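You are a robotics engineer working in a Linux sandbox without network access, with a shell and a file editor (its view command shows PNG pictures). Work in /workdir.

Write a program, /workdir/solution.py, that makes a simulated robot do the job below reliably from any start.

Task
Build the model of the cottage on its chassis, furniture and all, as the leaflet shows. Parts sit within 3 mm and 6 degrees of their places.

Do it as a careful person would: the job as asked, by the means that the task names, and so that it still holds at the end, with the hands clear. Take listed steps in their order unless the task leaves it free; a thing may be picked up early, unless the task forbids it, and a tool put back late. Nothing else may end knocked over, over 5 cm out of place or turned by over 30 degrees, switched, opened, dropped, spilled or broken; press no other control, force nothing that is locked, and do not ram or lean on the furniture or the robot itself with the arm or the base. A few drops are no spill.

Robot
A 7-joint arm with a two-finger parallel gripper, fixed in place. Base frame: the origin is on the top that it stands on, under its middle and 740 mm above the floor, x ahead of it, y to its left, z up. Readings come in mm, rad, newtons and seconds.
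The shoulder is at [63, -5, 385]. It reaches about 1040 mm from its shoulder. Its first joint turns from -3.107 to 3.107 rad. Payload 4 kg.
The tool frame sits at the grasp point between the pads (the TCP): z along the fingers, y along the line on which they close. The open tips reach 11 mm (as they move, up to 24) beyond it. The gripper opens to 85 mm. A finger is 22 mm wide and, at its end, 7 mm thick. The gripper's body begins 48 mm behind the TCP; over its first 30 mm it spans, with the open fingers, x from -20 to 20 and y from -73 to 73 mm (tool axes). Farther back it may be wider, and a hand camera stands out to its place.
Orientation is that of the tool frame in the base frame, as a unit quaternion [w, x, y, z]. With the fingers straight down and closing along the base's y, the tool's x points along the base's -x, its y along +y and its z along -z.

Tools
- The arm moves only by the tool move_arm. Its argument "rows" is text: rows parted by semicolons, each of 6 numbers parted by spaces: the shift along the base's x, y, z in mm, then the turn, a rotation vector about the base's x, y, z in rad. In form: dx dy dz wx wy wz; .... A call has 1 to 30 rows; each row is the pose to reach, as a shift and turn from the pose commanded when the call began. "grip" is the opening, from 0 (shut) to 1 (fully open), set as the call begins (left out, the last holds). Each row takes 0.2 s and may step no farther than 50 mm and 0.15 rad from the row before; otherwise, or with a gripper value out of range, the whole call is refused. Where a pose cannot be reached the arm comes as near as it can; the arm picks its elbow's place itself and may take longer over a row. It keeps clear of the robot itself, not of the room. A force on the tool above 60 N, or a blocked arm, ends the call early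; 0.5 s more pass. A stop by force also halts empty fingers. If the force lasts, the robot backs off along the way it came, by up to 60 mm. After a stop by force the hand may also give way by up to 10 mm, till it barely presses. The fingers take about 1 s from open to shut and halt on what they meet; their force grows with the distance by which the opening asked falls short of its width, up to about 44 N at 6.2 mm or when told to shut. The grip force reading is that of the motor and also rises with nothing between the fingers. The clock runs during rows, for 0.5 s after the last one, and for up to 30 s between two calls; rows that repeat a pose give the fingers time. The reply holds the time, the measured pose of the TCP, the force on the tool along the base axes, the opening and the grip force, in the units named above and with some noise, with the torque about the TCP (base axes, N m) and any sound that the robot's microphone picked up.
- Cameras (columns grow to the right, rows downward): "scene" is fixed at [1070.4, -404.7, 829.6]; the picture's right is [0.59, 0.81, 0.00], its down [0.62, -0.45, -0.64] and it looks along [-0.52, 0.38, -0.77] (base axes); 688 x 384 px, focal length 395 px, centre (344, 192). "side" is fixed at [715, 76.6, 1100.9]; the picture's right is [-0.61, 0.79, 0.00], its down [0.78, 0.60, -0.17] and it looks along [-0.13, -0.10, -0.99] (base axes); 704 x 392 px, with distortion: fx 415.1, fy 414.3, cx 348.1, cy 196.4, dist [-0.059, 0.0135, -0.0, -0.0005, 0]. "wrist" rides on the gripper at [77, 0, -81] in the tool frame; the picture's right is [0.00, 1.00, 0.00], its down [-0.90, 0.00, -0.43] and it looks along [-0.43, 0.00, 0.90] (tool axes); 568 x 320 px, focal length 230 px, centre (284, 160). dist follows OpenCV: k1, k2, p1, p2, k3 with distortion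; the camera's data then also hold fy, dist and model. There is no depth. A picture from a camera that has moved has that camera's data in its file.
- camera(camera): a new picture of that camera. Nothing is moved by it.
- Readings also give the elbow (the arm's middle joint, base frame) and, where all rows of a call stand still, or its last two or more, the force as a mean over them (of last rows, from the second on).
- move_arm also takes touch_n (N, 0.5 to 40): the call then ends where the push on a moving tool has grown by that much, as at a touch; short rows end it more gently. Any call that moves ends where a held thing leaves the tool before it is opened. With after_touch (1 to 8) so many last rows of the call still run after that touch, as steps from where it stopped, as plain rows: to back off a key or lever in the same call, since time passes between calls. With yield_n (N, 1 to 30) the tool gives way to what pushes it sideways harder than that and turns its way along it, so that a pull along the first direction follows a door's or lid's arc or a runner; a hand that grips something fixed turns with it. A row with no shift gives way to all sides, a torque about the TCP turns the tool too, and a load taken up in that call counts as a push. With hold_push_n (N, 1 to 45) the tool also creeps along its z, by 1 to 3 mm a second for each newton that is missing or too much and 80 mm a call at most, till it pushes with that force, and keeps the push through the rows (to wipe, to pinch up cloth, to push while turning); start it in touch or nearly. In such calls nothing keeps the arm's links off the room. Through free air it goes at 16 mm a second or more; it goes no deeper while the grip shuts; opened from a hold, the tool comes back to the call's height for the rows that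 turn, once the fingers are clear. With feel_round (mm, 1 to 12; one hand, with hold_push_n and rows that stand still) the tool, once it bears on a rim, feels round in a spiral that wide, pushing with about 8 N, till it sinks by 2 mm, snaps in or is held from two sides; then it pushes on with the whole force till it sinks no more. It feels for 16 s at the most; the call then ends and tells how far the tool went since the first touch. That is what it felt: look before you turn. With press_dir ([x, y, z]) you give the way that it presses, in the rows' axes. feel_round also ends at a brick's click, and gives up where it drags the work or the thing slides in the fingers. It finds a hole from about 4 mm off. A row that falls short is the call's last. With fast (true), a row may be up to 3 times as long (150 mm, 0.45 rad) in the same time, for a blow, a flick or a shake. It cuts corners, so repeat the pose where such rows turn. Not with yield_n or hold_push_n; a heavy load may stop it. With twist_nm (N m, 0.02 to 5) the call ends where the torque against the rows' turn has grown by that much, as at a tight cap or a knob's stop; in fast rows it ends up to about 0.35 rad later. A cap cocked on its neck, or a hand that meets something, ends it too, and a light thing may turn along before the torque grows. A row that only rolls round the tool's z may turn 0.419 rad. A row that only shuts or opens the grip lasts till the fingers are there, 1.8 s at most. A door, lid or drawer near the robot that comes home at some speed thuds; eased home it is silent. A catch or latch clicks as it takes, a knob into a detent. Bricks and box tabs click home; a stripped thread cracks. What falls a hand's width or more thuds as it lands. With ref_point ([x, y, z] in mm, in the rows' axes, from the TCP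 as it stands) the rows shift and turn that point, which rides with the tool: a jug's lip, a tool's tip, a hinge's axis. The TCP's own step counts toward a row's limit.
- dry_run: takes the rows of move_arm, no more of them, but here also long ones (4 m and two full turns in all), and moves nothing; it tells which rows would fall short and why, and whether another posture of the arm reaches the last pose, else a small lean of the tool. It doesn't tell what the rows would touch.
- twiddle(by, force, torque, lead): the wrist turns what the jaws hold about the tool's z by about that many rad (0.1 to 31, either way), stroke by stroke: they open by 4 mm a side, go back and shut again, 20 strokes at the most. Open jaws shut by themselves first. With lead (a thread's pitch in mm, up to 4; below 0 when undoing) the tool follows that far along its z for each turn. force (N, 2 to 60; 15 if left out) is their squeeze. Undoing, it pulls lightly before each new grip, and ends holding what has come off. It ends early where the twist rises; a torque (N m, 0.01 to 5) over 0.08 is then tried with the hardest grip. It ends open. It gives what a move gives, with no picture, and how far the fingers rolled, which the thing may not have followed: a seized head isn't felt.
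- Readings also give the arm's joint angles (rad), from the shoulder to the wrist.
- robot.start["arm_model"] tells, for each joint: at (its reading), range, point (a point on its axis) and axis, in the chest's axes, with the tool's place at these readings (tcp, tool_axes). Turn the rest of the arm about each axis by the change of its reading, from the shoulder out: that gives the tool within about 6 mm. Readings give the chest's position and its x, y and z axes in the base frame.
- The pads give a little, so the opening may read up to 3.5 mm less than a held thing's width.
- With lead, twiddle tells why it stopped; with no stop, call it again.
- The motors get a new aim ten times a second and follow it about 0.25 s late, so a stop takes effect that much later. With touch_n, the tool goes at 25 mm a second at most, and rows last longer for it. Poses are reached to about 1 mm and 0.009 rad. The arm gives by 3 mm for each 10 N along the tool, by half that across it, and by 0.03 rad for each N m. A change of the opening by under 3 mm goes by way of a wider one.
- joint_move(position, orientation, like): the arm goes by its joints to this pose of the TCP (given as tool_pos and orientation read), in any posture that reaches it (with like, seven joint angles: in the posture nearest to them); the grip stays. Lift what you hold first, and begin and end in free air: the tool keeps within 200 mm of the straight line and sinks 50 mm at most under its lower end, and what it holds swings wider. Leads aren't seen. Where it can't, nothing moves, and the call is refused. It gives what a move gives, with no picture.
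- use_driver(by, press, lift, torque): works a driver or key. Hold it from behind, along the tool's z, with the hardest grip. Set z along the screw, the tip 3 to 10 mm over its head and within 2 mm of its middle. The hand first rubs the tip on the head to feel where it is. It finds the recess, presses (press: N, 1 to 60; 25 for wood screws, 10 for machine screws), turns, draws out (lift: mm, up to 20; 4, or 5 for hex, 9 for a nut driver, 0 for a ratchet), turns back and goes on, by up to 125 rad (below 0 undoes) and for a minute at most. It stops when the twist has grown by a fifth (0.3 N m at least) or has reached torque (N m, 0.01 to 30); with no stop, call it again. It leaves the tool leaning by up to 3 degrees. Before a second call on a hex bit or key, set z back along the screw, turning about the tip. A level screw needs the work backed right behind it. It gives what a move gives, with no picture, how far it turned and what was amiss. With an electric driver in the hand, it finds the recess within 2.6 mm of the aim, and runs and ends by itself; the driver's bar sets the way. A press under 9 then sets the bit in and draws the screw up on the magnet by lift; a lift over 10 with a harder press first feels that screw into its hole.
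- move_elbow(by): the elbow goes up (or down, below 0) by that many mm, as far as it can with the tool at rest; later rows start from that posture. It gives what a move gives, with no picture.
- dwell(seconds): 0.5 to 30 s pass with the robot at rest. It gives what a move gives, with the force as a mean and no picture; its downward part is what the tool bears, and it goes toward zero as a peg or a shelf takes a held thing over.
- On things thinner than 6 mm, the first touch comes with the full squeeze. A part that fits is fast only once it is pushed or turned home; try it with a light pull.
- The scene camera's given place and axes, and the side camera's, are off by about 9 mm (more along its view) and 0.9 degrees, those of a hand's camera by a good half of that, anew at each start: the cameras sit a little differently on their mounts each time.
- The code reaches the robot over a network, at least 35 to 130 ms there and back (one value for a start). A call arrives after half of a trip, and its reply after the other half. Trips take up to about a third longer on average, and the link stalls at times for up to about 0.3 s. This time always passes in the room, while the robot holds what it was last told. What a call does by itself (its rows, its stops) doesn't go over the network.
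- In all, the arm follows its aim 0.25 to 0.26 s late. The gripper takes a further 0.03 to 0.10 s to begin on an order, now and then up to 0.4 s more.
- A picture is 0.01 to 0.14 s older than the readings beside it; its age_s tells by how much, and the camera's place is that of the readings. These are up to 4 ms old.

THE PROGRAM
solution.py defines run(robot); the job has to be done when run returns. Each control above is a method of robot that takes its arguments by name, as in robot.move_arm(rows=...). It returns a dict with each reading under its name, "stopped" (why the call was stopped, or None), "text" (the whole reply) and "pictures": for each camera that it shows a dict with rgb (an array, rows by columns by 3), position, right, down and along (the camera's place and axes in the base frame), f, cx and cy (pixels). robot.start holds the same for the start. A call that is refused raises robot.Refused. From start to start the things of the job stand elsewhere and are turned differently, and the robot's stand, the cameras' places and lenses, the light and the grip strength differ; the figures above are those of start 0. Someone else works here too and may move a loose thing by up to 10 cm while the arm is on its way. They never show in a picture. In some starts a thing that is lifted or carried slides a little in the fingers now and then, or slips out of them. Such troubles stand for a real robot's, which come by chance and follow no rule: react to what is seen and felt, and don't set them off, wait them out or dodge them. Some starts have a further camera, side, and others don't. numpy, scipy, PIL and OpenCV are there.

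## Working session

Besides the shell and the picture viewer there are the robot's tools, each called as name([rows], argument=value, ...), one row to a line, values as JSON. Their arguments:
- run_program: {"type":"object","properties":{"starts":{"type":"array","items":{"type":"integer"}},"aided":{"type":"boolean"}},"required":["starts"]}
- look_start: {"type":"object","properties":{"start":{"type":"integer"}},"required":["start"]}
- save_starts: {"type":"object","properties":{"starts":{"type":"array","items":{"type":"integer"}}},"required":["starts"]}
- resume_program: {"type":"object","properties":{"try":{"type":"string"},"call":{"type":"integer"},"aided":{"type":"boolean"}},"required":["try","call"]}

Start 0 reads:
time_s: 0.0
tool_pos: [393.9, 269.3, 305.6]
orientation: [0.0, 0.0, 1.0, 0.0]
ft_force: [0.1, 0.4, 0.3]
moment: [-0.01, -0.03, -0.01]
grip_width: 85.1
grip_force: 0.1
joint angles: [0.483, 0.401, -0.265, 1.712, 0.119, 1.044, 2.353]
elbow: [209.6, 70.3, 770.8]
chest position: [-0.1, -0.1, 384.9]
chest axes: [[1.0, 0.0004, 0.0], [-0.0004, 1.0, 0.0], [0.0, 0.0, 1.0]]
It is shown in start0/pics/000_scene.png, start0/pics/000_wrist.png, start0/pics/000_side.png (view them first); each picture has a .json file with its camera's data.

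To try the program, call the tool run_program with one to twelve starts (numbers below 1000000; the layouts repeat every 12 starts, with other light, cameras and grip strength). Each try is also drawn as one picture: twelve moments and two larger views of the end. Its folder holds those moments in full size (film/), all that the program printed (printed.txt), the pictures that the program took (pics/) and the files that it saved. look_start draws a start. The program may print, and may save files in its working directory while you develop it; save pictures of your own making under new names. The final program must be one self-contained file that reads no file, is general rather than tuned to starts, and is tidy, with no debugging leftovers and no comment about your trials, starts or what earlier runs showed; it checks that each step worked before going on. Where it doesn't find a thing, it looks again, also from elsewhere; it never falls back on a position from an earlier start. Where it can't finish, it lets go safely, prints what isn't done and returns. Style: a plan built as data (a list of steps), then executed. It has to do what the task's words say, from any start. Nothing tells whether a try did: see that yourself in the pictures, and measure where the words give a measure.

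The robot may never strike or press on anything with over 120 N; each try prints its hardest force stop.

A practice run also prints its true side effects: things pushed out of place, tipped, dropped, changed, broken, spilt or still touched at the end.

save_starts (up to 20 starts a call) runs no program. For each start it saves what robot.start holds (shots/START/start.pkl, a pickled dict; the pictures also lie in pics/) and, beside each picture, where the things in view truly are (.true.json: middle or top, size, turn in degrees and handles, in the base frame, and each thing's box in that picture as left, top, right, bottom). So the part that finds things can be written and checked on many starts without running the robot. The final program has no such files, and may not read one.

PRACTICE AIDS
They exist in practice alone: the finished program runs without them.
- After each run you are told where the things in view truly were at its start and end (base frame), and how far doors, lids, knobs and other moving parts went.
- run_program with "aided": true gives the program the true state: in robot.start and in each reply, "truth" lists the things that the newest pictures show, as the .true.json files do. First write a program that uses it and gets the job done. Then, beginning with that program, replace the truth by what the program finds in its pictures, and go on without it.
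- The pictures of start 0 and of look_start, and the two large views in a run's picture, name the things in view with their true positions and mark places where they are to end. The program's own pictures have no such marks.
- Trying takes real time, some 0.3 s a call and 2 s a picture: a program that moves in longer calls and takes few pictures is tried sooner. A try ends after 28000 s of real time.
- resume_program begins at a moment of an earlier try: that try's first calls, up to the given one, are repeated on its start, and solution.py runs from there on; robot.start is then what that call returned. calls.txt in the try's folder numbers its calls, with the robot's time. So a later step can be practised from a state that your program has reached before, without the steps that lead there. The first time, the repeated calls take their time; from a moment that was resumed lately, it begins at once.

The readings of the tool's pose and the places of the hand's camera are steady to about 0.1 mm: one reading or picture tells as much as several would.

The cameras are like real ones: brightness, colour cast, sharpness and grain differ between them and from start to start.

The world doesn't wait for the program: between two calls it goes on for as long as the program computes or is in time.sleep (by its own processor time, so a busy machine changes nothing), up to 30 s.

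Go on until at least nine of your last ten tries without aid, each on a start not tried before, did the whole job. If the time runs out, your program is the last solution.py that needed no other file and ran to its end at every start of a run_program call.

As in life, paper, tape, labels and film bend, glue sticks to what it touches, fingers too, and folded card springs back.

```bash
cd /workdir; ls -laR . | head -50; cat start0/pics/*.json; nproc; free -g
```

```text
.:
total 16
drwxr-xr-x  4 agent agent 4096 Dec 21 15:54 .
drwxr-xr-x 22 root  root  4096 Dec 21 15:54 ..
drwxr-xr-x  2 agent agent 4096 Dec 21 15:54 pics
drwxr-xr-x  3 agent agent 4096 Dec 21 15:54 start0

./pics:
total 8
drwxr-xr-x 2 agent agent 4096 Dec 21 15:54 .
drwxr-xr-x 4 agent agent 4096 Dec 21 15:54 ..

./start0:
total 12
drwxr-xr-x 3 agent agent 4096 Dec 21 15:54 .
drwxr-xr-x 4 agent agent 4096 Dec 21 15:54 ..
drwxr-xr-x 2 agent agent 4096 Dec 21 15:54 pics

./start0/pics:
total 1028
drwxr-xr-x 2 agent agent   4096 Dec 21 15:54 .
drwxr-xr-x 3 agent agent   4096 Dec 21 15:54 ..
-rw-r--r-- 1 agent agent    193 Jan  1  1970 000_scene.json
-rw-r--r-- 1 agent agent 374129 Jan  1  1970 000_scene.png
-rw-r--r-- 1 agent agent    271 Jan  1  1970 000_side.json
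-rw-r--r-- 1 agent agent 381200 Jan  1  1970 000_side.png
-rw-r--r-- 1 agent agent    190 Jan  1  1970 000_wrist.json
-rw-r--r-- 1 agent agent 269990 Jan  1  1970 000_wrist.png
{"position": [1070.4, -404.7, 829.6], "right": [0.59, 0.8074, 0.0], "down": [0.6184, -0.4519, -0.6429], "along": [-0.5191, 0.3793, -0.766], "f": 394.7, "cx": 344.0, "cy": 192.0, "age_s": 0.109}{"position": [715.0, 76.6, 1100.9], "right": [-0.6125, 0.7905, 0.0], "down": [0.7796, 0.6041, -0.1653], "along": [-0.1306, -0.1012, -0.9863], "f": 415.1, "cx": 348.1, "cy": 196.4, "fy": 414.3, "dist": [-0.059, 0.0135, -0.0, -0.0005, 0], "model": "radial", "age_s": 0.084}{"position": [316.9, 268.3, 387.7], "right": [0.0, 1.0, -0.0008], "down": [0.9029, 0.0003, 0.4298], "along": [0.4298, -0.0007, -0.9029], "f": 229.7, "cx": 284.0, "cy": 160.0, "age_s": 0.037}2
               total        used        free      shared  buff/cache   available
Mem:               3           0           3           0           0           3
Swap:              0           0           0
```

View /workdir/start0/pics/000_scene.png

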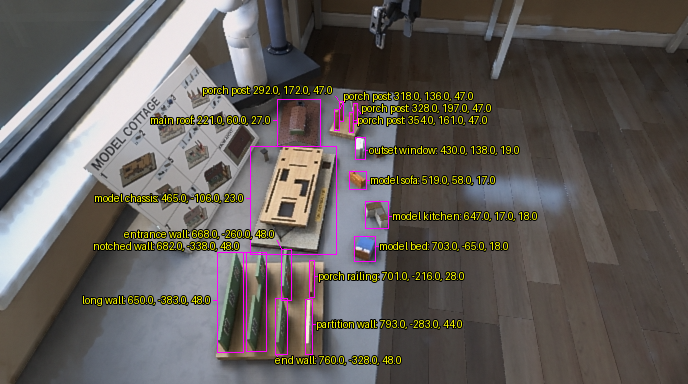

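View /workdir/start0/pics/000_wrist.png

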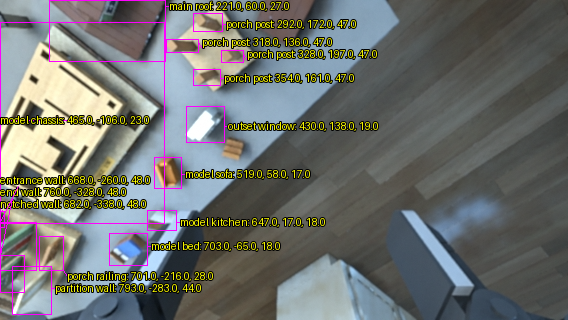

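View /workdir/start0/pics/000_side.png

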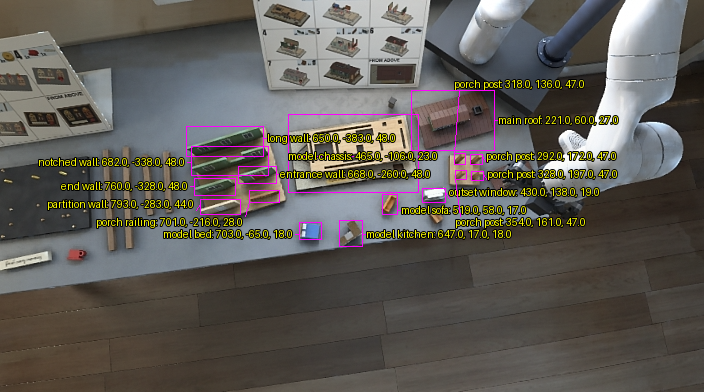

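save_starts(starts=[0,1,2,3,4,5,6,7,8,9,10,11])

```text
shots/0: start.pkl, pics/000_scene.true.json, pics/000_wrist.true.json, pics/000_side.true.json
shots/1: start.pkl, pics/000_scene.true.json, pics/000_wrist.true.json, pics/000_side.true.json
shots/2: start.pkl, pics/000_scene.true.json, pics/000_wrist.true.json, pics/000_side.true.json
shots/3: start.pkl, pics/000_scene.true.json, pics/000_wrist.true.json, pics/000_side.true.json
shots/4: start.pkl, pics/000_scene.true.json, pics/000_wrist.true.json, pics/000_side.true.json
shots/5: start.pkl, pics/000_scene.true.json, pics/000_wrist.true.json, pics/000_side.true.json
shots/6: start.pkl, pics/000_scene.true.json, pics/000_wrist.true.json, pics/000_side.true.json
shots/7: start.pkl, pics/000_scene.true.json, pics/000_wrist.true.json, pics/000_side.true.json
shots/8: start.pkl, pics/000_scene.true.json, pics/000_wrist.true.json, pics/000_side.true.json
shots/9: start.pkl, pics/000_scene.true.json, pics/000_wrist.true.json, pics/000_side.true.json
shots/10: start.pkl, pics/000_scene.true.json, pics/000_wrist.true.json, pics/000_side.true.json
shots/11: start.pkl, pics/000_scene.true.json, pics/000_wrist.true.json, pics/000_side.true.json
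```

```bash
cd /workdir; ls -la shots/0 shots/0/pics; cat shots/0/pics/000_scene.true.json; echo; python3 -c "
import pickle
s=pickle.load(open('shots/0/start.pkl','rb'))
for k,v in s.items():
    if k=='pictures':
        for c,p in v.items():
            print(c,{a:(b.shape if hasattr(b,'shape') else b) for a,b in p.items()})
    else: print(k,v)
"; python3 -V; pip list 2>/dev/null
```

```text
shots/0:
total 2132
drwxr-xr-x  3 agent agent    4096 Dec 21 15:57 .
drwxr-xr-x 14 agent agent    4096 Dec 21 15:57 ..
drwxr-xr-x  2 agent agent    4096 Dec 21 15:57 pics
-rw-r--r--  1 agent agent 2168936 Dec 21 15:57 start.pkl

shots/0/pics:
total 996
drwxr-xr-x 2 agent agent   4096 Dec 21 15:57 .
drwxr-xr-x 3 agent agent   4096 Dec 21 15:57 ..
-rw-r--r-- 1 agent agent    193 Jan  1  1970 000_scene.json
-rw-r--r-- 1 agent agent 357425 Jan  1  1970 000_scene.png
-rw-r--r-- 1 agent agent   2687 Jan  1  1970 000_scene.true.json
-rw-r--r-- 1 agent agent    271 Jan  1  1970 000_side.json
-rw-r--r-- 1 agent agent 371615 Jan  1  1970 000_side.png
-rw-r--r-- 1 agent agent   2687 Jan  1  1970 000_side.true.json
-rw-r--r-- 1 agent agent    190 Jan  1  1970 000_wrist.json
-rw-r--r-- 1 agent agent 253894 Jan  1  1970 000_wrist.png
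-rw-r--r-- 1 agent agent   2630 Jan  1  1970 000_wrist.true.json
{"time_s": 0.0, "things": [{"name": "model chassis", "centre": [465.0, -106.0, 23.0], "size": [330.0, 168.0, 46.0], "yaw": 136.0, "tilt": 0, "foot_top_z": [0.0, 46.0], "box": [250, 146, 336, 254]}, {"name": "long wall", "centre": [650.0, -383.0, 48.0], "size": [190.0, 6.0, 78.0], "yaw": 144.0, "tilt": 0, "foot_top_z": [9.0, 87.0], "box": [217, 252, 243, 352]}, {"name": "notched wall", "centre": [682.0, -338.0, 48.0], "size": [190.0, 6.0, 78.0], "yaw": 144.0, "tilt": 0, "foot_top_z": [9.0, 87.0], "box": [246, 252, 266, 351]}, {"name": "end wall", "centre": [760.0, -328.0, 48.0], "size": [89.0, 6.0, 78.0], "yaw": 144.0, "tilt": 0, "foot_top_z": [9.0, 87.0], "box": [275, 298, 287, 354]}, {"name": "entrance wall", "centre": [668.0, -260.0, 48.0], "size": [89.0, 6.0, 78.0], "yaw": 144.0, "tilt": 0, "foot_top_z": [9.0, 87.0], "box": [281, 249, 291, 300]}, {"name": "partition wall", "centre": [793.0, -283.0, 44.0], "size": [89.0, 6.0, 70.0], "yaw": 144.0, "tilt": 0, "foot_top_z": [9.0, 79.0], "box": [305, 299, 312, 354]}, {"name": "porch railing", "centre": [701.0, -216.0, 28.0], "size": [78.0, 6.0, 38.0], "yaw": 144.0, "tilt": 0, "foot_top_z": [9.0, 47.0], "box": [309, 260, 314, 297]}, {"name": "outset window", "centre": [430.0, 138.0, 19.0], "size": [52.0, 24.0, 38.0], "yaw": -44.0, "tilt": 0, "foot_top_z": [0.0, 38.0], "box": [355, 137, 365, 159]}, {"name": "model bed", "centre": [703.0, -65.0, 18.0], "size": [48.0, 38.0, 36.0], "yaw": 121.0, "tilt": 0, "foot_top_z": [0.0, 36.0], "box": [354, 236, 375, 261]}, {"name": "model kitchen", "centre": [647.0, 17.0, 18.0], "size": [60.0, 41.0, 35.0], "yaw": 160.0, "tilt": 0, "foot_top_z": [0.0, 35.0], "box": [365, 201, 388, 228]}, {"name": "model sofa", "centre": [519.0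, 58.0, 17.0], "size": [46.0, 20.0, 33.0], "yaw": -173.0, "tilt": 0, "foot_top_z": [0.0, 33.0], "box": [349, 171, 366, 189]}, {"name": "porch post", "centre": [354.0, 161.0, 47.0], "size": [10.0, 10.0, 78.0], "yaw": 125.0, "tilt": 0, "foot_top_z": [8.0, 86.0], "box": [349, 112, 353, 132]}, {"name": "porch post", "centre": [318.0, 136.0, 47.0], "size": [10.0, 10.0, 78.0], "yaw": 125.0, "tilt": 0, "foot_top_z": [8.0, 86.0], "box": [334, 109, 339, 130]}, {"name": "porch post", "centre": [328.0, 197.0, 47.0], "size": [10.0, 10.0, 78.0], "yaw": 125.0, "tilt": 0, "foot_top_z": [8.0, 86.0], "box": [353, 103, 357, 123]}, {"name": "porch post", "centre": [292.0, 172.0, 47.0], "size": [10.0, 10.0, 78.0], "yaw": 125.0, "tilt": 0, "foot_top_z": [8.0, 86.0], "box": [339, 101, 343, 121]}, {"name": "main roof", "centre": [221.0, 60.0, 27.0], "size": [200.0, 120.0, 53.0], "yaw": 143.0, "tilt": 0, "foot_top_z": [0.0, 53.0], "box": [277, 99, 320, 146]}]}
stopped None
text time_s: 0.0
tool_pos: [393.9, 269.3, 305.6]
orientation: [0.0, 0.0, 1.0, 0.0]
ft_force: [0.1, 0.4, 0.3]
moment: [-0.01, -0.03, -0.01]
grip_width: 85.1
grip_force: 0.1
joint angles: [0.483, 0.401, -0.265, 1.712, 0.119, 1.044, 2.353]
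elbow: [209.6, 70.3, 770.8]
chest position: [-0.1, -0.1, 384.9]
chest axes: [[1.0, 0.0004, 0.0], [-0.0004, 1.0, 0.0], [0.0, 0.0, 1.0]]
time_s 0.0
tool_pos [393.9, 269.3, 305.6]
orientation [0.0, 0.0, 1.0, 0.0]
ft_force [0.1, 0.4, 0.3]
moment [-0.01, -0.03, -0.01]
grip_width 85.1
grip_force 0.1
joint angles [0.483, 0.401, -0.265, 1.712, 0.119, 1.044, 2.353]
elbow [209.6, 70.3, 770.8]
chest position [-0.1, -0.1, 384.9]
chest axes [[1.0, 0.0004, 0.0], [-0.0004, 1.0, 0.0], [0.0, 0.0, 1.0]]
scene {'position': (3,), 'right': (3,), 'down': (3,), 'along': (3,), 'f': 394.7, 'cx': 344.0, 'cy': 192.0, 'age_s': 0.109, 'rgb': (384, 688, 3)}
wrist {'position': (3,), 'right': (3,), 'down': (3,), 'along': (3,), 'f': 229.7, 'cx': 284.0, 'cy': 160.0, 'age_s': 0.037, 'rgb': (320, 568, 3)}
side {'position': (3,), 'right': (3,), 'down': (3,), 'along': (3,), 'f': 415.1, 'cx': 348.1, 'cy': 196.4, 'fy': 414.3, 'dist': (5,), 'model': 'radial', 'age_s': 0.084, 'rgb': (392, 704, 3)}
arm_model {'at': [0.48415, 0.40212, -0.26581, 1.71147, 0.11921, 1.04301, 2.35218], 'range': [[-3.05433, 3.05433], [-2.19911, 2.19911], [-3.05433, 3.05433], [0.03491, 2.53073], [-3.05433, 3.05433], [-2.04204, 2.04204], [-3.05433, 3.05433]], 'point': [[60.0, 0.0, -128.3], [62.5, -4.8, 0.0], [138.4, 27.9, 193.6], [207.0, 71.0, 387.9], [329.6, 203.7, 283.7], [393.9, 268.8, 230.4], [393.9, 269.0, 62.9]], 'axis': [[0.0, 0.0, 1.0], [-0.4655, 0.885, 0.0], [-0.3464, -0.1822, -0.9202], [-0.663, 0.7415, 0.1028], [-0.6084, -0.6138, 0.503], [-0.7102, 0.704, 0.0001], [-0.0004, -0.0005, 1.0]], 'slides': [False, False, False, False, False, False, False], 'tcp': [393.9, 269.1, -79.1], 'tool_axes': [[-1.0, -0.0003, -0.0004], [-0.0003, 1.0, 0.0005], [0.0004, 0.0005, -1.0]]}
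Python 3.13.15
```

```bash
cd /workdir; python3 -c "
import cv2, numpy, scipy, PIL; print(cv2.__version__, numpy.__version__, scipy.__version__, PIL.__version__)
import numpy as np
for cam in ['scene','side','wrist']:
  for g in range(2):
    ims=[cv2.imread(f'shots/{i}/pics/000_{cam}.png') for i in range(g*6,g*6+6)]
    h=max(i.shape[0] for i in ims); w=max(i.shape[1] for i in ims)
    print([i.shape for i in ims])
    ims=[np.pad(i,((0,h-i.shape[0]),(0,w-i.shape[1]),(0,0))) for i in ims]
    cv2.imwrite(f'/tmp/m_{cam}{g}.png',np.vstack([np.hstack(ims[r*2:r*2+2]) for r in range(3)]))
"; python3 -c "import matplotlib; print(matplotlib.__version__)"; python3 -c "import torch"; python3 -c "import numba"; which gcc g++ cc; python3 -c "import sklearn"; python3 -c "import mujoco"
```

```text
4.12.0 2.3.5 1.16.1 12.3.0
[(384, 688, 3), (384, 688, 3), (384, 688, 3), (384, 688, 3), (384, 688, 3), (384, 688, 3)]
[(384, 688, 3), (384, 688, 3), (384, 688, 3), (384, 688, 3), (384, 688, 3), (384, 688, 3)]
[(392, 704, 3), (392, 704, 3), (392, 704, 3), (392, 704, 3), (392, 704, 3), (392, 704, 3)]
[(392, 704, 3), (392, 704, 3), (392, 704, 3), (392, 704, 3), (392, 704, 3), (392, 704, 3)]
[(320, 568, 3), (320, 568, 3), (320, 568, 3), (320, 568, 3), (320, 568, 3), (320, 568, 3)]
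[(320, 568, 3), (320, 568, 3), (320, 568, 3), (320, 568, 3), (320, 568, 3), (320, 568, 3)]Traceback (most recent call last):
  File "<string>", line 1, in <module>
    import matplotlib; print(matplotlib.__version__)
    ^^^^^^^^^^^^^^^^^
ModuleNotFoundError: No module named 'matplotlib'
Traceback (most recent call last):
  File "<string>", line 1, in <module>
    import torch
ModuleNotFoundError: No module named 'torch'
Traceback (most recent call last):
  File "<string>", line 1, in <module>
    import numba
ModuleNotFoundError: No module named 'numba'
which: no gcc in (/usr/local/sbin:/usr/local/bin:/usr/sbin:/usr/bin:/sbin:/bin)
which: no g++ in (/usr/local/sbin:/usr/local/bin:/usr/sbin:/usr/bin:/sbin:/bin)
which: no cc in (/usr/local/sbin:/usr/local/bin:/usr/sbin:/usr/bin:/sbin:/bin)
Traceback (most recent call last):
  File "<string>", line 1, in <module>
    import sklearn
ModuleNotFoundError: No module named 'sklearn'
```

View /tmp/m_scene0.png

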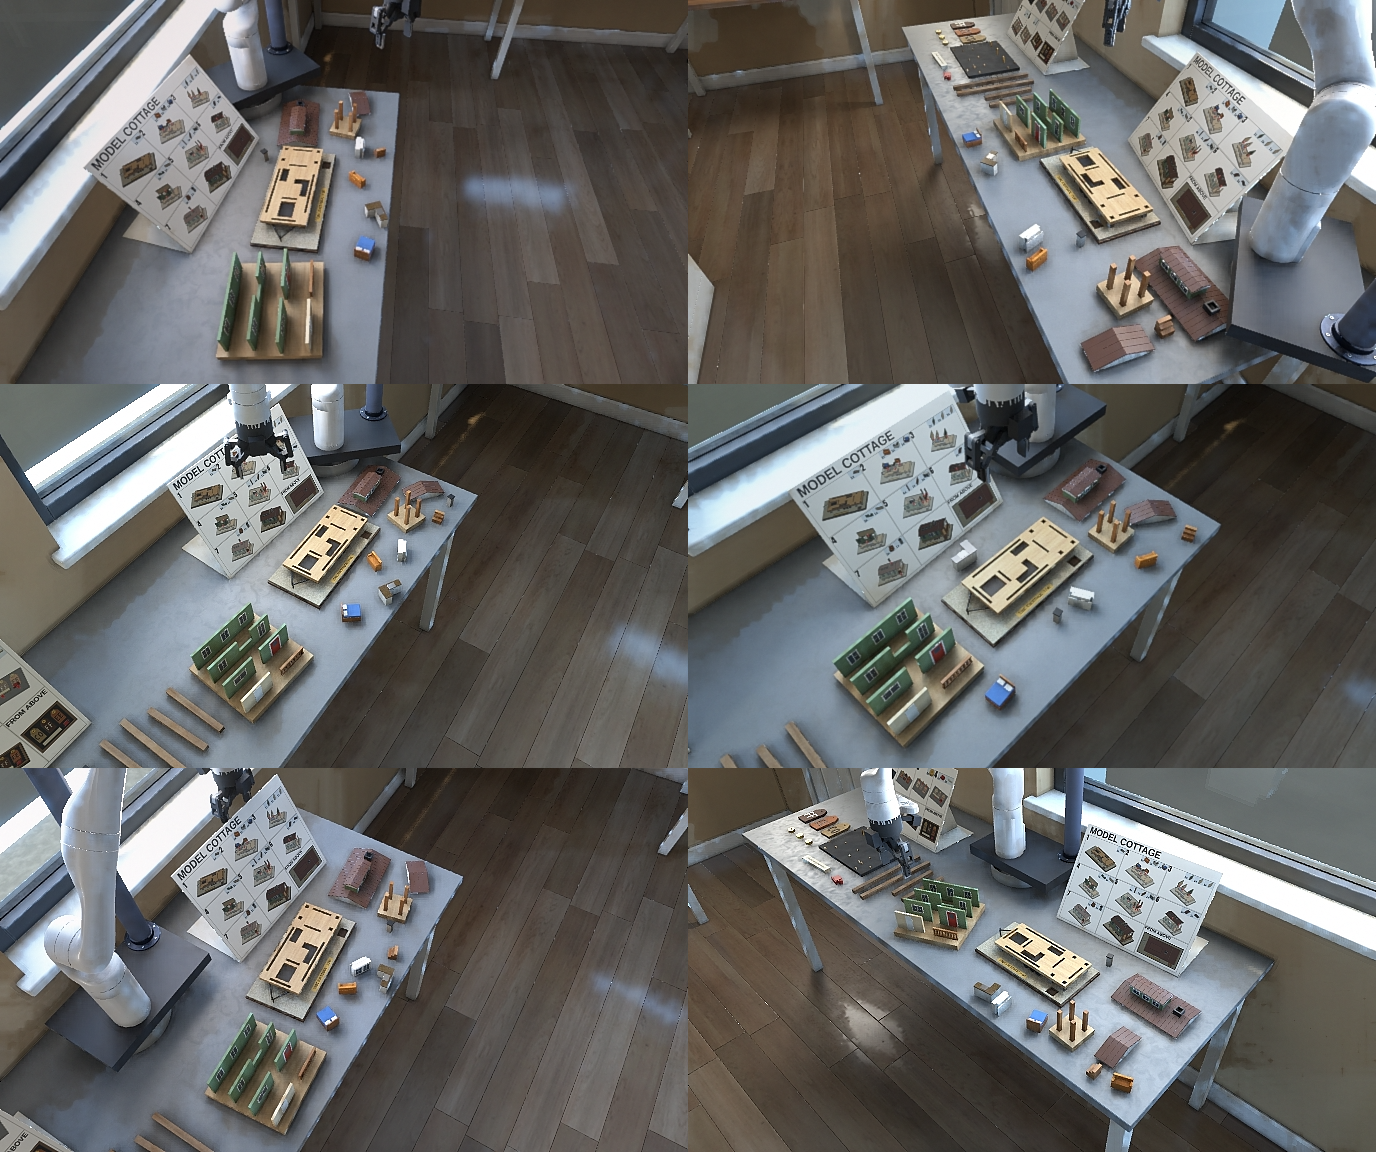

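View /tmp/m_scene1.png

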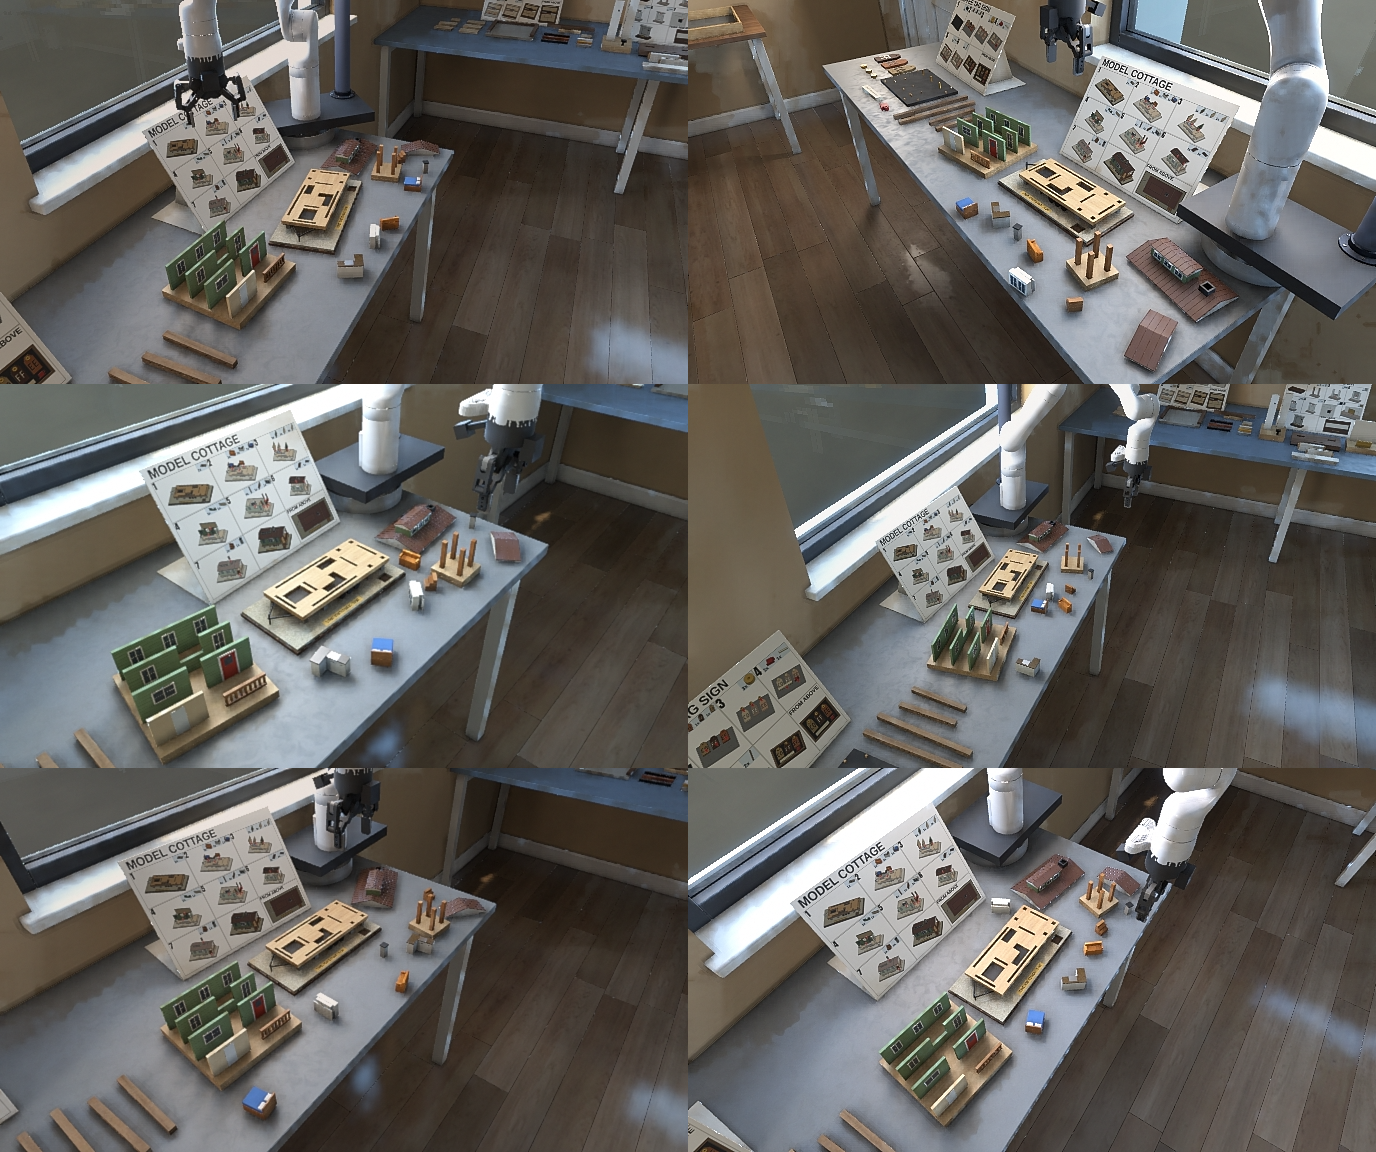

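```bash
cd /workdir; python3 -c "
import json,pickle
for i in range(12):
    d={}
    for c in ['scene','side','wrist']:
        t=json.load(open(f'shots/{i}/pics/000_{c}.true.json'))
        print(i,c,len(t['things']),[k for k in t if k!='things'], end=' | ')
        for th in t['things']:
            d[(th['name'],tuple(th['centre']))]=th
    s=pickle.load(open(f'shots/{i}/start.pkl','rb'))
    print(); print('  tool',s['tool_pos'],s['orientation'],s['chest position'],s['chest axes'][0], s['arm_model']['point'][:2])
    for th in d.values(): print('   ',th['name'],th['centre'],th['size'],th['yaw'],{k:v for k,v in th.items() if k not in ('name','centre','size','yaw','box','tilt','foot_top_z')})
" | head -150
```

```text
0 scene 16 ['time_s'] | 0 side 16 ['time_s'] | 0 wrist 16 ['time_s'] | 
  tool [393.9, 269.3, 305.6] [0.0, 0.0, 1.0, 0.0] [-0.1, -0.1, 384.9] [1.0, 0.0004, 0.0] [[60.0, 0.0, -128.3], [62.5, -4.8, 0.0]]
    model chassis [465.0, -106.0, 23.0] [330.0, 168.0, 46.0] 136.0 {}
    long wall [650.0, -383.0, 48.0] [190.0, 6.0, 78.0] 144.0 {}
    notched wall [682.0, -338.0, 48.0] [190.0, 6.0, 78.0] 144.0 {}
    end wall [760.0, -328.0, 48.0] [89.0, 6.0, 78.0] 144.0 {}
    entrance wall [668.0, -260.0, 48.0] [89.0, 6.0, 78.0] 144.0 {}
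    partition wall [793.0, -283.0, 44.0] [89.0, 6.0, 70.0] 144.0 {}
    porch railing [701.0, -216.0, 28.0] [78.0, 6.0, 38.0] 144.0 {}
    outset window [430.0, 138.0, 19.0] [52.0, 24.0, 38.0] -44.0 {}
    model bed [703.0, -65.0, 18.0] [48.0, 38.0, 36.0] 121.0 {}
    model kitchen [647.0, 17.0, 18.0] [60.0, 41.0, 35.0] 160.0 {}
    model sofa [519.0, 58.0, 17.0] [46.0, 20.0, 33.0] -173.0 {}
    porch post [354.0, 161.0, 47.0] [10.0, 10.0, 78.0] 125.0 {}
    porch post [318.0, 136.0, 47.0] [10.0, 10.0, 78.0] 125.0 {}
    porch post [328.0, 197.0, 47.0] [10.0, 10.0, 78.0] 125.0 {}
    porch post [292.0, 172.0, 47.0] [10.0, 10.0, 78.0] 125.0 {}
    main roof [221.0, 60.0, 27.0] [200.0, 120.0, 53.0] 143.0 {}
1 scene 16 ['time_s'] | 1 side 16 ['time_s'] | 1 wrist 16 ['time_s'] | 
  tool [479.1, -256.7, 358.2] [0.0, 0.0, 1.0, 0.0] [-0.1, -0.0, 384.7] [1.0, 0.0, 0.0] [[60.0, 0.0, -128.3], [58.6, -5.2, 0.0]]
    model chassis [448.0, -129.0, 23.0] [330.0, 168.0, 46.0] 136.0 {}
    long wall [627.0, -379.0, 48.0] [190.0, 6.0, 78.0] 137.0 {}
    notched wall [664.0, -339.0, 48.0] [190.0, 6.0, 78.0] 137.0 {}
    end wall [743.0, -337.0, 48.0] [89.0, 6.0, 78.0] 137.0 {}
    entrance wall [660.0, -260.0, 48.0] [89.0, 6.0, 78.0] 137.0 {}
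    partition wall [781.0, -297.0, 44.0] [89.0, 6.0, 70.0] 137.0 {}
    porch railing [697.0, -219.0, 28.0] [78.0, 6.0, 38.0] 137.0 {}
    outset window [527.0, 101.0, 19.0] [52.0, 24.0, 38.0] 68.0 {}
    model bed [842.0, -196.0, 18.0] [48.0, 38.0, 36.0] 49.0 {}
    model kitchen [731.0, -112.0, 18.0] [60.0, 41.0, 35.0] 86.0 {}
    model sofa [494.0, 148.0, 17.0] [46.0, 20.0, 33.0] 69.0 {}
    porch post [331.0, 161.0, 47.0] [10.0, 10.0, 78.0] 141.0 {}
    porch post [304.0, 127.0, 47.0] [10.0, 10.0, 78.0] 141.0 {}
    porch post [297.0, 189.0, 47.0] [10.0, 10.0, 78.0] 141.0 {}
    porch post [270.0, 155.0, 47.0] [10.0, 10.0, 78.0] 141.0 {}
    main roof [190.0, 95.0, 27.0] [200.0, 120.0, 53.0] 137.0 {}
2 scene 16 ['time_s'] | 2 side 16 ['time_s'] | 2 wrist 16 ['time_s'] | 
  tool [454.3, -219.7, 353.5] [0.0, 0.0, 1.0, 0.0] [-0.1, -0.1, 384.9] [1.0, 0.0004, 0.0] [[60.0, 0.0, -128.3], [59.1, -5.3, 0.0]]
    model chassis [435.0, -80.0, 23.0] [330.0, 168.0, 46.0] 137.0 {}
    long wall [675.0, -372.0, 48.0] [190.0, 6.0, 78.0] 130.0 {}
    notched wall [717.0, -336.0, 48.0] [190.0, 6.0, 78.0] 130.0 {}
    end wall [796.0, -344.0, 48.0] [89.0, 6.0, 78.0] 130.0 {}
    entrance wall [722.0, -257.0, 48.0] [89.0, 6.0, 78.0] 130.0 {}
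    partition wall [838.0, -308.0, 44.0] [89.0, 6.0, 70.0] 130.0 {}
    porch railing [764.0, -221.0, 28.0] [78.0, 6.0, 38.0] 130.0 {}
    outset window [473.0, 129.0, 19.0] [52.0, 24.0, 38.0] -16.0 {}
    model bed [646.0, -54.0, 18.0] [48.0, 38.0, 36.0] 83.0 {}
    model kitchen [608.0, 64.0, 18.0] [60.0, 41.0, 35.0] -75.0 {}
    model sofa [494.0, 45.0, 17.0] [46.0, 20.0, 33.0] 17.0 {}
    porch post [374.0, 169.0, 47.0] [10.0, 10.0, 78.0] 118.0 {}
    porch post [335.0, 148.0, 47.0] [10.0, 10.0, 78.0] 118.0 {}
    porch post [353.0, 208.0, 47.0] [10.0, 10.0, 78.0] 118.0 {}
    porch post [314.0, 187.0, 47.0] [10.0, 10.0, 78.0] 118.0 {}
    main roof [202.0, 100.0, 27.0] [200.0, 120.0, 53.0] 139.0 {}
3 scene 16 ['time_s'] | 3 side 16 ['time_s'] | 3 wrist 16 ['time_s'] | 
  tool [289.2, -329.7, 347.0] [0.0, 0.0, 1.0, 0.0] [-0.1, 0.1, 384.7] [1.0, -0.0002, 0.0] [[60.0, 0.0, -128.3], [55.8, -3.4, 0.0]]
    model chassis [307.0, -317.0, 23.0] [330.0, 168.0, 46.0] 90.0 {}
    long wall [225.0, -639.0, 48.0] [190.0, 6.0, 78.0] 92.0 {}
    notched wall [280.0, -637.0, 48.0] [190.0, 6.0, 78.0] 92.0 {}
    end wall [337.0, -691.0, 48.0] [89.0, 6.0, 78.0] 92.0 {}
    entrance wall [333.0, -577.0, 48.0] [89.0, 6.0, 78.0] 92.0 {}
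    partition wall [392.0, -689.0, 44.0] [89.0, 6.0, 70.0] 92.0 {}
    porch railing [388.0, -575.0, 28.0] [78.0, 6.0, 38.0] 92.0 {}
    outset window [449.0, -271.0, 19.0] [52.0, 24.0, 38.0] -154.0 {}
    model bed [475.0, -543.0, 18.0] [48.0, 38.0, 36.0] -85.0 {}
    model kitchen [171.0, -370.0, 18.0] [60.0, 41.0, 35.0] 85.0 {}
    model sofa [488.0, -82.0, 17.0] [46.0, 20.0, 33.0] -117.0 {}
    porch post [399.0, -93.0, 47.0] [10.0, 10.0, 78.0] 90.0 {}
    porch post [355.0, -93.0, 47.0] [10.0, 10.0, 78.0] 90.0 {}
    porch post [399.0, -49.0, 47.0] [10.0, 10.0, 78.0] 90.0 {}
    porch post [355.0, -49.0, 47.0] [10.0, 10.0, 78.0] 90.0 {}
    main roof [233.0, 3.0, 27.0] [200.0, 120.0, 53.0] 92.0 {}
4 scene 16 ['time_s'] | 4 side 16 ['time_s'] | 4 wrist 16 ['time_s'] | 
  tool [-0.1, 543.5, 251.2] [0.0, 0.0, 1.0, 0.0] [-0.2, 0.0, 385.0] [1.0, -0.0002, 0.0] [[60.0, 0.0, -128.3], [65.3, 0.7, 0.0]]
    model chassis [298.0, 364.0, 23.0] [330.0, 168.0, 46.0] 96.0 {}
    long wall [312.0, 44.0, 48.0] [190.0, 6.0, 78.0] 95.0 {}
    notched wall [367.0, 49.0, 48.0] [190.0, 6.0, 78.0] 95.0 {}
    end wall [426.0, -3.0, 48.0] [89.0, 6.0, 78.0] 95.0 {}
    entrance wall [417.0, 111.0, 48.0] [89.0, 6.0, 78.0] 95.0 {}
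    partition wall [481.0, 2.0, 44.0] [89.0, 6.0, 70.0] 95.0 {}
    porch railing [472.0, 115.0, 28.0] [78.0, 6.0, 38.0] 95.0 {}
    outset window [444.0, 416.0, 19.0] [52.0, 24.0, 38.0] 60.0 {}
    model bed [448.0, 245.0, 18.0] [48.0, 38.0, 36.0] 156.0 {}
    model kitchen [515.0, 412.0, 18.0] [60.0, 41.0, 35.0] 98.0 {}
    model sofa [447.0, 344.0, 17.0] [46.0, 20.0, 33.0] -146.0 {}
    porch post [459.0, 621.0, 47.0] [10.0, 10.0, 78.0] 101.0 {}
    porch post [416.0, 613.0, 47.0] [10.0, 10.0, 78.0] 101.0 {}
    porch post [451.0, 664.0, 47.0] [10.0, 10.0, 78.0] 101.0 {}
    porch post [408.0, 656.0, 47.0] [10.0, 10.0, 78.0] 101.0 {}
    main roof [292.0, 687.0, 27.0] [200.0, 120.0, 53.0] 97.0 {}
5 scene 16 ['time_s'] | 5 side 16 ['time_s'] | 5 wrist 16 ['time_s'] | 
  tool [515.1, 51.2, 288.7] [0.0, 0.0, 1.0, 0.0] [0.0, -0.1, 384.7] [1.0, -0.0002, 0.0] [[60.0, 0.0, -128.3], [57.3, -4.7, 0.0]]
    model chassis [318.0, 356.0, 23.0] [330.0, 168.0, 46.0] 90.0 {}
    long wall [302.0, -24.0, 48.0] [190.0, 6.0, 78.0] 114.0 {}
    notched wall [352.0, -1.0, 48.0] [190.0, 6.0, 78.0] 114.0 {}
    end wall [426.0, -31.0, 48.0] [89.0, 6.0, 78.0] 114.0 {}
    entrance wall [379.0, 73.0, 48.0] [89.0, 6.0, 78.0] 114.0 {}
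    partition wall [476.0, -8.0, 44.0] [89.0, 6.0, 70.0] 114.0 {}
    porch railing [429.0, 96.0, 28.0] [78.0, 6.0, 38.0] 114.0 {}
    outset window [502.0, 405.0, 19.0] [52.0, 24.0, 38.0] 4.0 {}
    model bed [480.0, 509.0, 18.0] [48.0, 38.0, 36.0] -162.0 {}
    model kitchen [494.0, 343.0, 18.0] [60.0, 41.0, 35.0] 99.0 {}
    model sofa [486.0, 776.0, 17.0] [46.0, 20.0, 33.0] 111.0 {}
    porch post [467.0, 571.0, 47.0] [10.0, 10.0, 78.0] 87.0 {}
    porch post [423.0, 574.0, 47.0] [10.0, 10.0, 78.0] 87.0 {}
    porch post [470.0, 615.0, 47.0] [10.0, 10.0, 78.0] 87.0 {}
    porch post [426.0, 618.0, 47.0] [10.0, 10.0, 78.0] 87.0 {}
    main roof [228.0, 696.0, 27.0] [200.0, 120.0, 53.0] 89.0 {}
6 scene 16 ['time_s'] | 6 side 16 ['time_s'] | 6 wrist 16 ['time_s'] | 
  tool [485.2, -331.5, 325.9] [0.0, 0.0, 1.0, 0.0] [-0.0, 0.0, 384.8] [1.0, 0.0004, 0.0] [[60.0, 0.0, -128.3], [57.5, -4.8, 0.0]]
    model chassis [467.0, -92.0, 23.0] [330.0, 168.0, 46.0] 146.0 {}
    long wall [593.0, -420.0, 48.0] [190.0, 6.0, 78.0] 132.0 {}
    notched wall [634.0, -383.0, 48.0] [190.0, 6.0, 78.0] 132.0 {}
    end wall [713.0, -389.0, 48.0] [89.0, 6.0, 78.0] 132.0 {}
    entrance wall [637.0, -304.0, 48.0] [89.0, 6.0, 78.0] 132.0 {}
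    partition wall [754.0, -353.0, 44.0] [89.0, 6.0, 70.0] 132.0 {}
    porch railing [678.0, -267.0, 28.0] [78.0, 6.0, 38.0] 132.0 {}
    outset window [637.0, -4.0, 19.0] [52.0, 24.0, 38.0] -25.0 {}
    model bed [444.0, 198.0, 18.0] [48.0, 38.0, 36.0] -121.0 {}
    model kitchen [717.0, -100.0, 18.0] [60.0, 41.0, 35.0] 73.0 {}
    model sofa [592.0, 56.0, 17.0] [46.0, 20.0, 33.0] -94.0 {}
    porch post [378.0, 165.0, 47.0] [10.0, 10.0, 78.0] 146.0 {}
    porch post [354.0, 128.0, 47.0] [10.0, 10.0, 78.0] 146.0 {}
    porch post [342.0, 189.0, 47.0] [10.0, 10.0, 78.0] 146.0 {}
    porch post [317.0, 153.0, 47.0] [10.0, 10.0, 78.0] 146.0 {}
    main roof [218.0, 91.0, 27.0] [200.0, 120.0, 53.0] 139.0 {}
7 scene 16 ['time_s'] | 7 side 16 ['time_s'] | 7 wrist 16 ['time_s'] | 
  tool [235.9, -401.5, 356.8] [0.0, 0.0, 1.0, 0.0] [-0.1, -0.1, 384.8] [1.0, -0.0002, 0.0] [[60.0, 0.0, -128.3], [55.2, -2.3, 0.0]]
    model chassis [237.0, -388.0, 23.0] [330.0, 168.0, 46.0] 97.0 {}
    long wall [190.0, -726.0, 48.0] [190.0, 6.0, 78.0] 102.0 {}
    notched wall [244.0, -714.0, 48.0] [190.0, 6.0, 78.0] 102.0 {}
    end wall [310.0, -758.0, 48.0] [89.0, 6.0, 78.0] 102.0 {}
    entrance wall [285.0, -647.0, 48.0] [89.0, 6.0, 78.0] 102.0 {}
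    partition wall [363.0, -746.0, 44.0] [89.0, 6.0, 70.0] 102.0 {}
    porch railing [339.0, -635.0, 28.0] [78.0, 6.0, 38.0] 102.0 {}
    outset window [484.0, -201.0, 19.0] [52.0, 24.0, 38.0] 102.0 {}
    model bed [461.0, -484.0, 18.0] [48.0, 38.0, 36.0] -90.0 {}
    model kitchen [409.0, -408.0, 18.0] [60.0, 41.0, 35.0] 64.0 {}
    model sofa [410.0, -261.0, 17.0] [46.0, 20.0, 33.0] -101.0 {}
    porch post [360.0, -176.0, 47.0] [10.0, 10.0, 78.0] 83.0 {}
    porch post [316.0, -170.0, 47.0] [10.0, 10.0, 78.0] 83.0 {}
    porch post [365.0, -132.0, 47.0] [10.0, 10.0, 78.0] 83.0 {}
    porch post [322.0, -126.0, 47.0] [10.0, 10.0, 78.0] 83.0 {}
    main roof [202.0, -35.0, 27.0] [200.0, 120.0, 53.0] 86.0 {}
8 scene 16 ['time_s'] | 8 side 16 ['time_s'] | 8 wrist 16 ['time_s'] | 
  tool [499.2, -228.2, 263.7] [0.0, 0.0, 1.0, 0.0] [-0.1, -0.2, 384.8] [1.0, 0.0, 0.0] [[60.0, 0.0, -128.3], [59.2, -5.3, 0.0]]
    model chassis [236.0, -392.0, 23.0] [330.0, 168.0, 46.0] 89.0 {}
    long wall [157.0, -715.0, 48.0] [190.0, 6.0, 78.0] 80.0 {}
    notched wall [211.0, -725.0, 48.0] [190.0, 6.0, 78.0] 80.0 {}
    end wall [256.0, -790.0, 48.0] [89.0, 6.0, 78.0] 80.0 {}
```

look_start(start=7)

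```text
time_s: 0.0
tool_pos: [235.9, -401.5, 356.8]
orientation: [0.0, 0.0, 1.0, 0.0]
ft_force: [-0.6, 0.8, 0.3]
moment: [-0.01, -0.02, 0.01]
grip_width: 85.2
grip_force: 0.0
joint angles: [-1.121, 0.351, 0.054, 1.588, -0.021, 1.203, -1.962]
elbow: [117.9, -136.4, 779.7]
chest position: [-0.1, -0.1, 384.8]
chest axes: [[1.0, -0.0002, 0.0], [0.0002, 1.0, 0.0], [0.0, 0.0, 1.0]]
pictures: runs/002_start7/pics/000_scene.png, runs/002_start7/pics/000_wrist.png, runs/002_start7/pics/000_side.png
```

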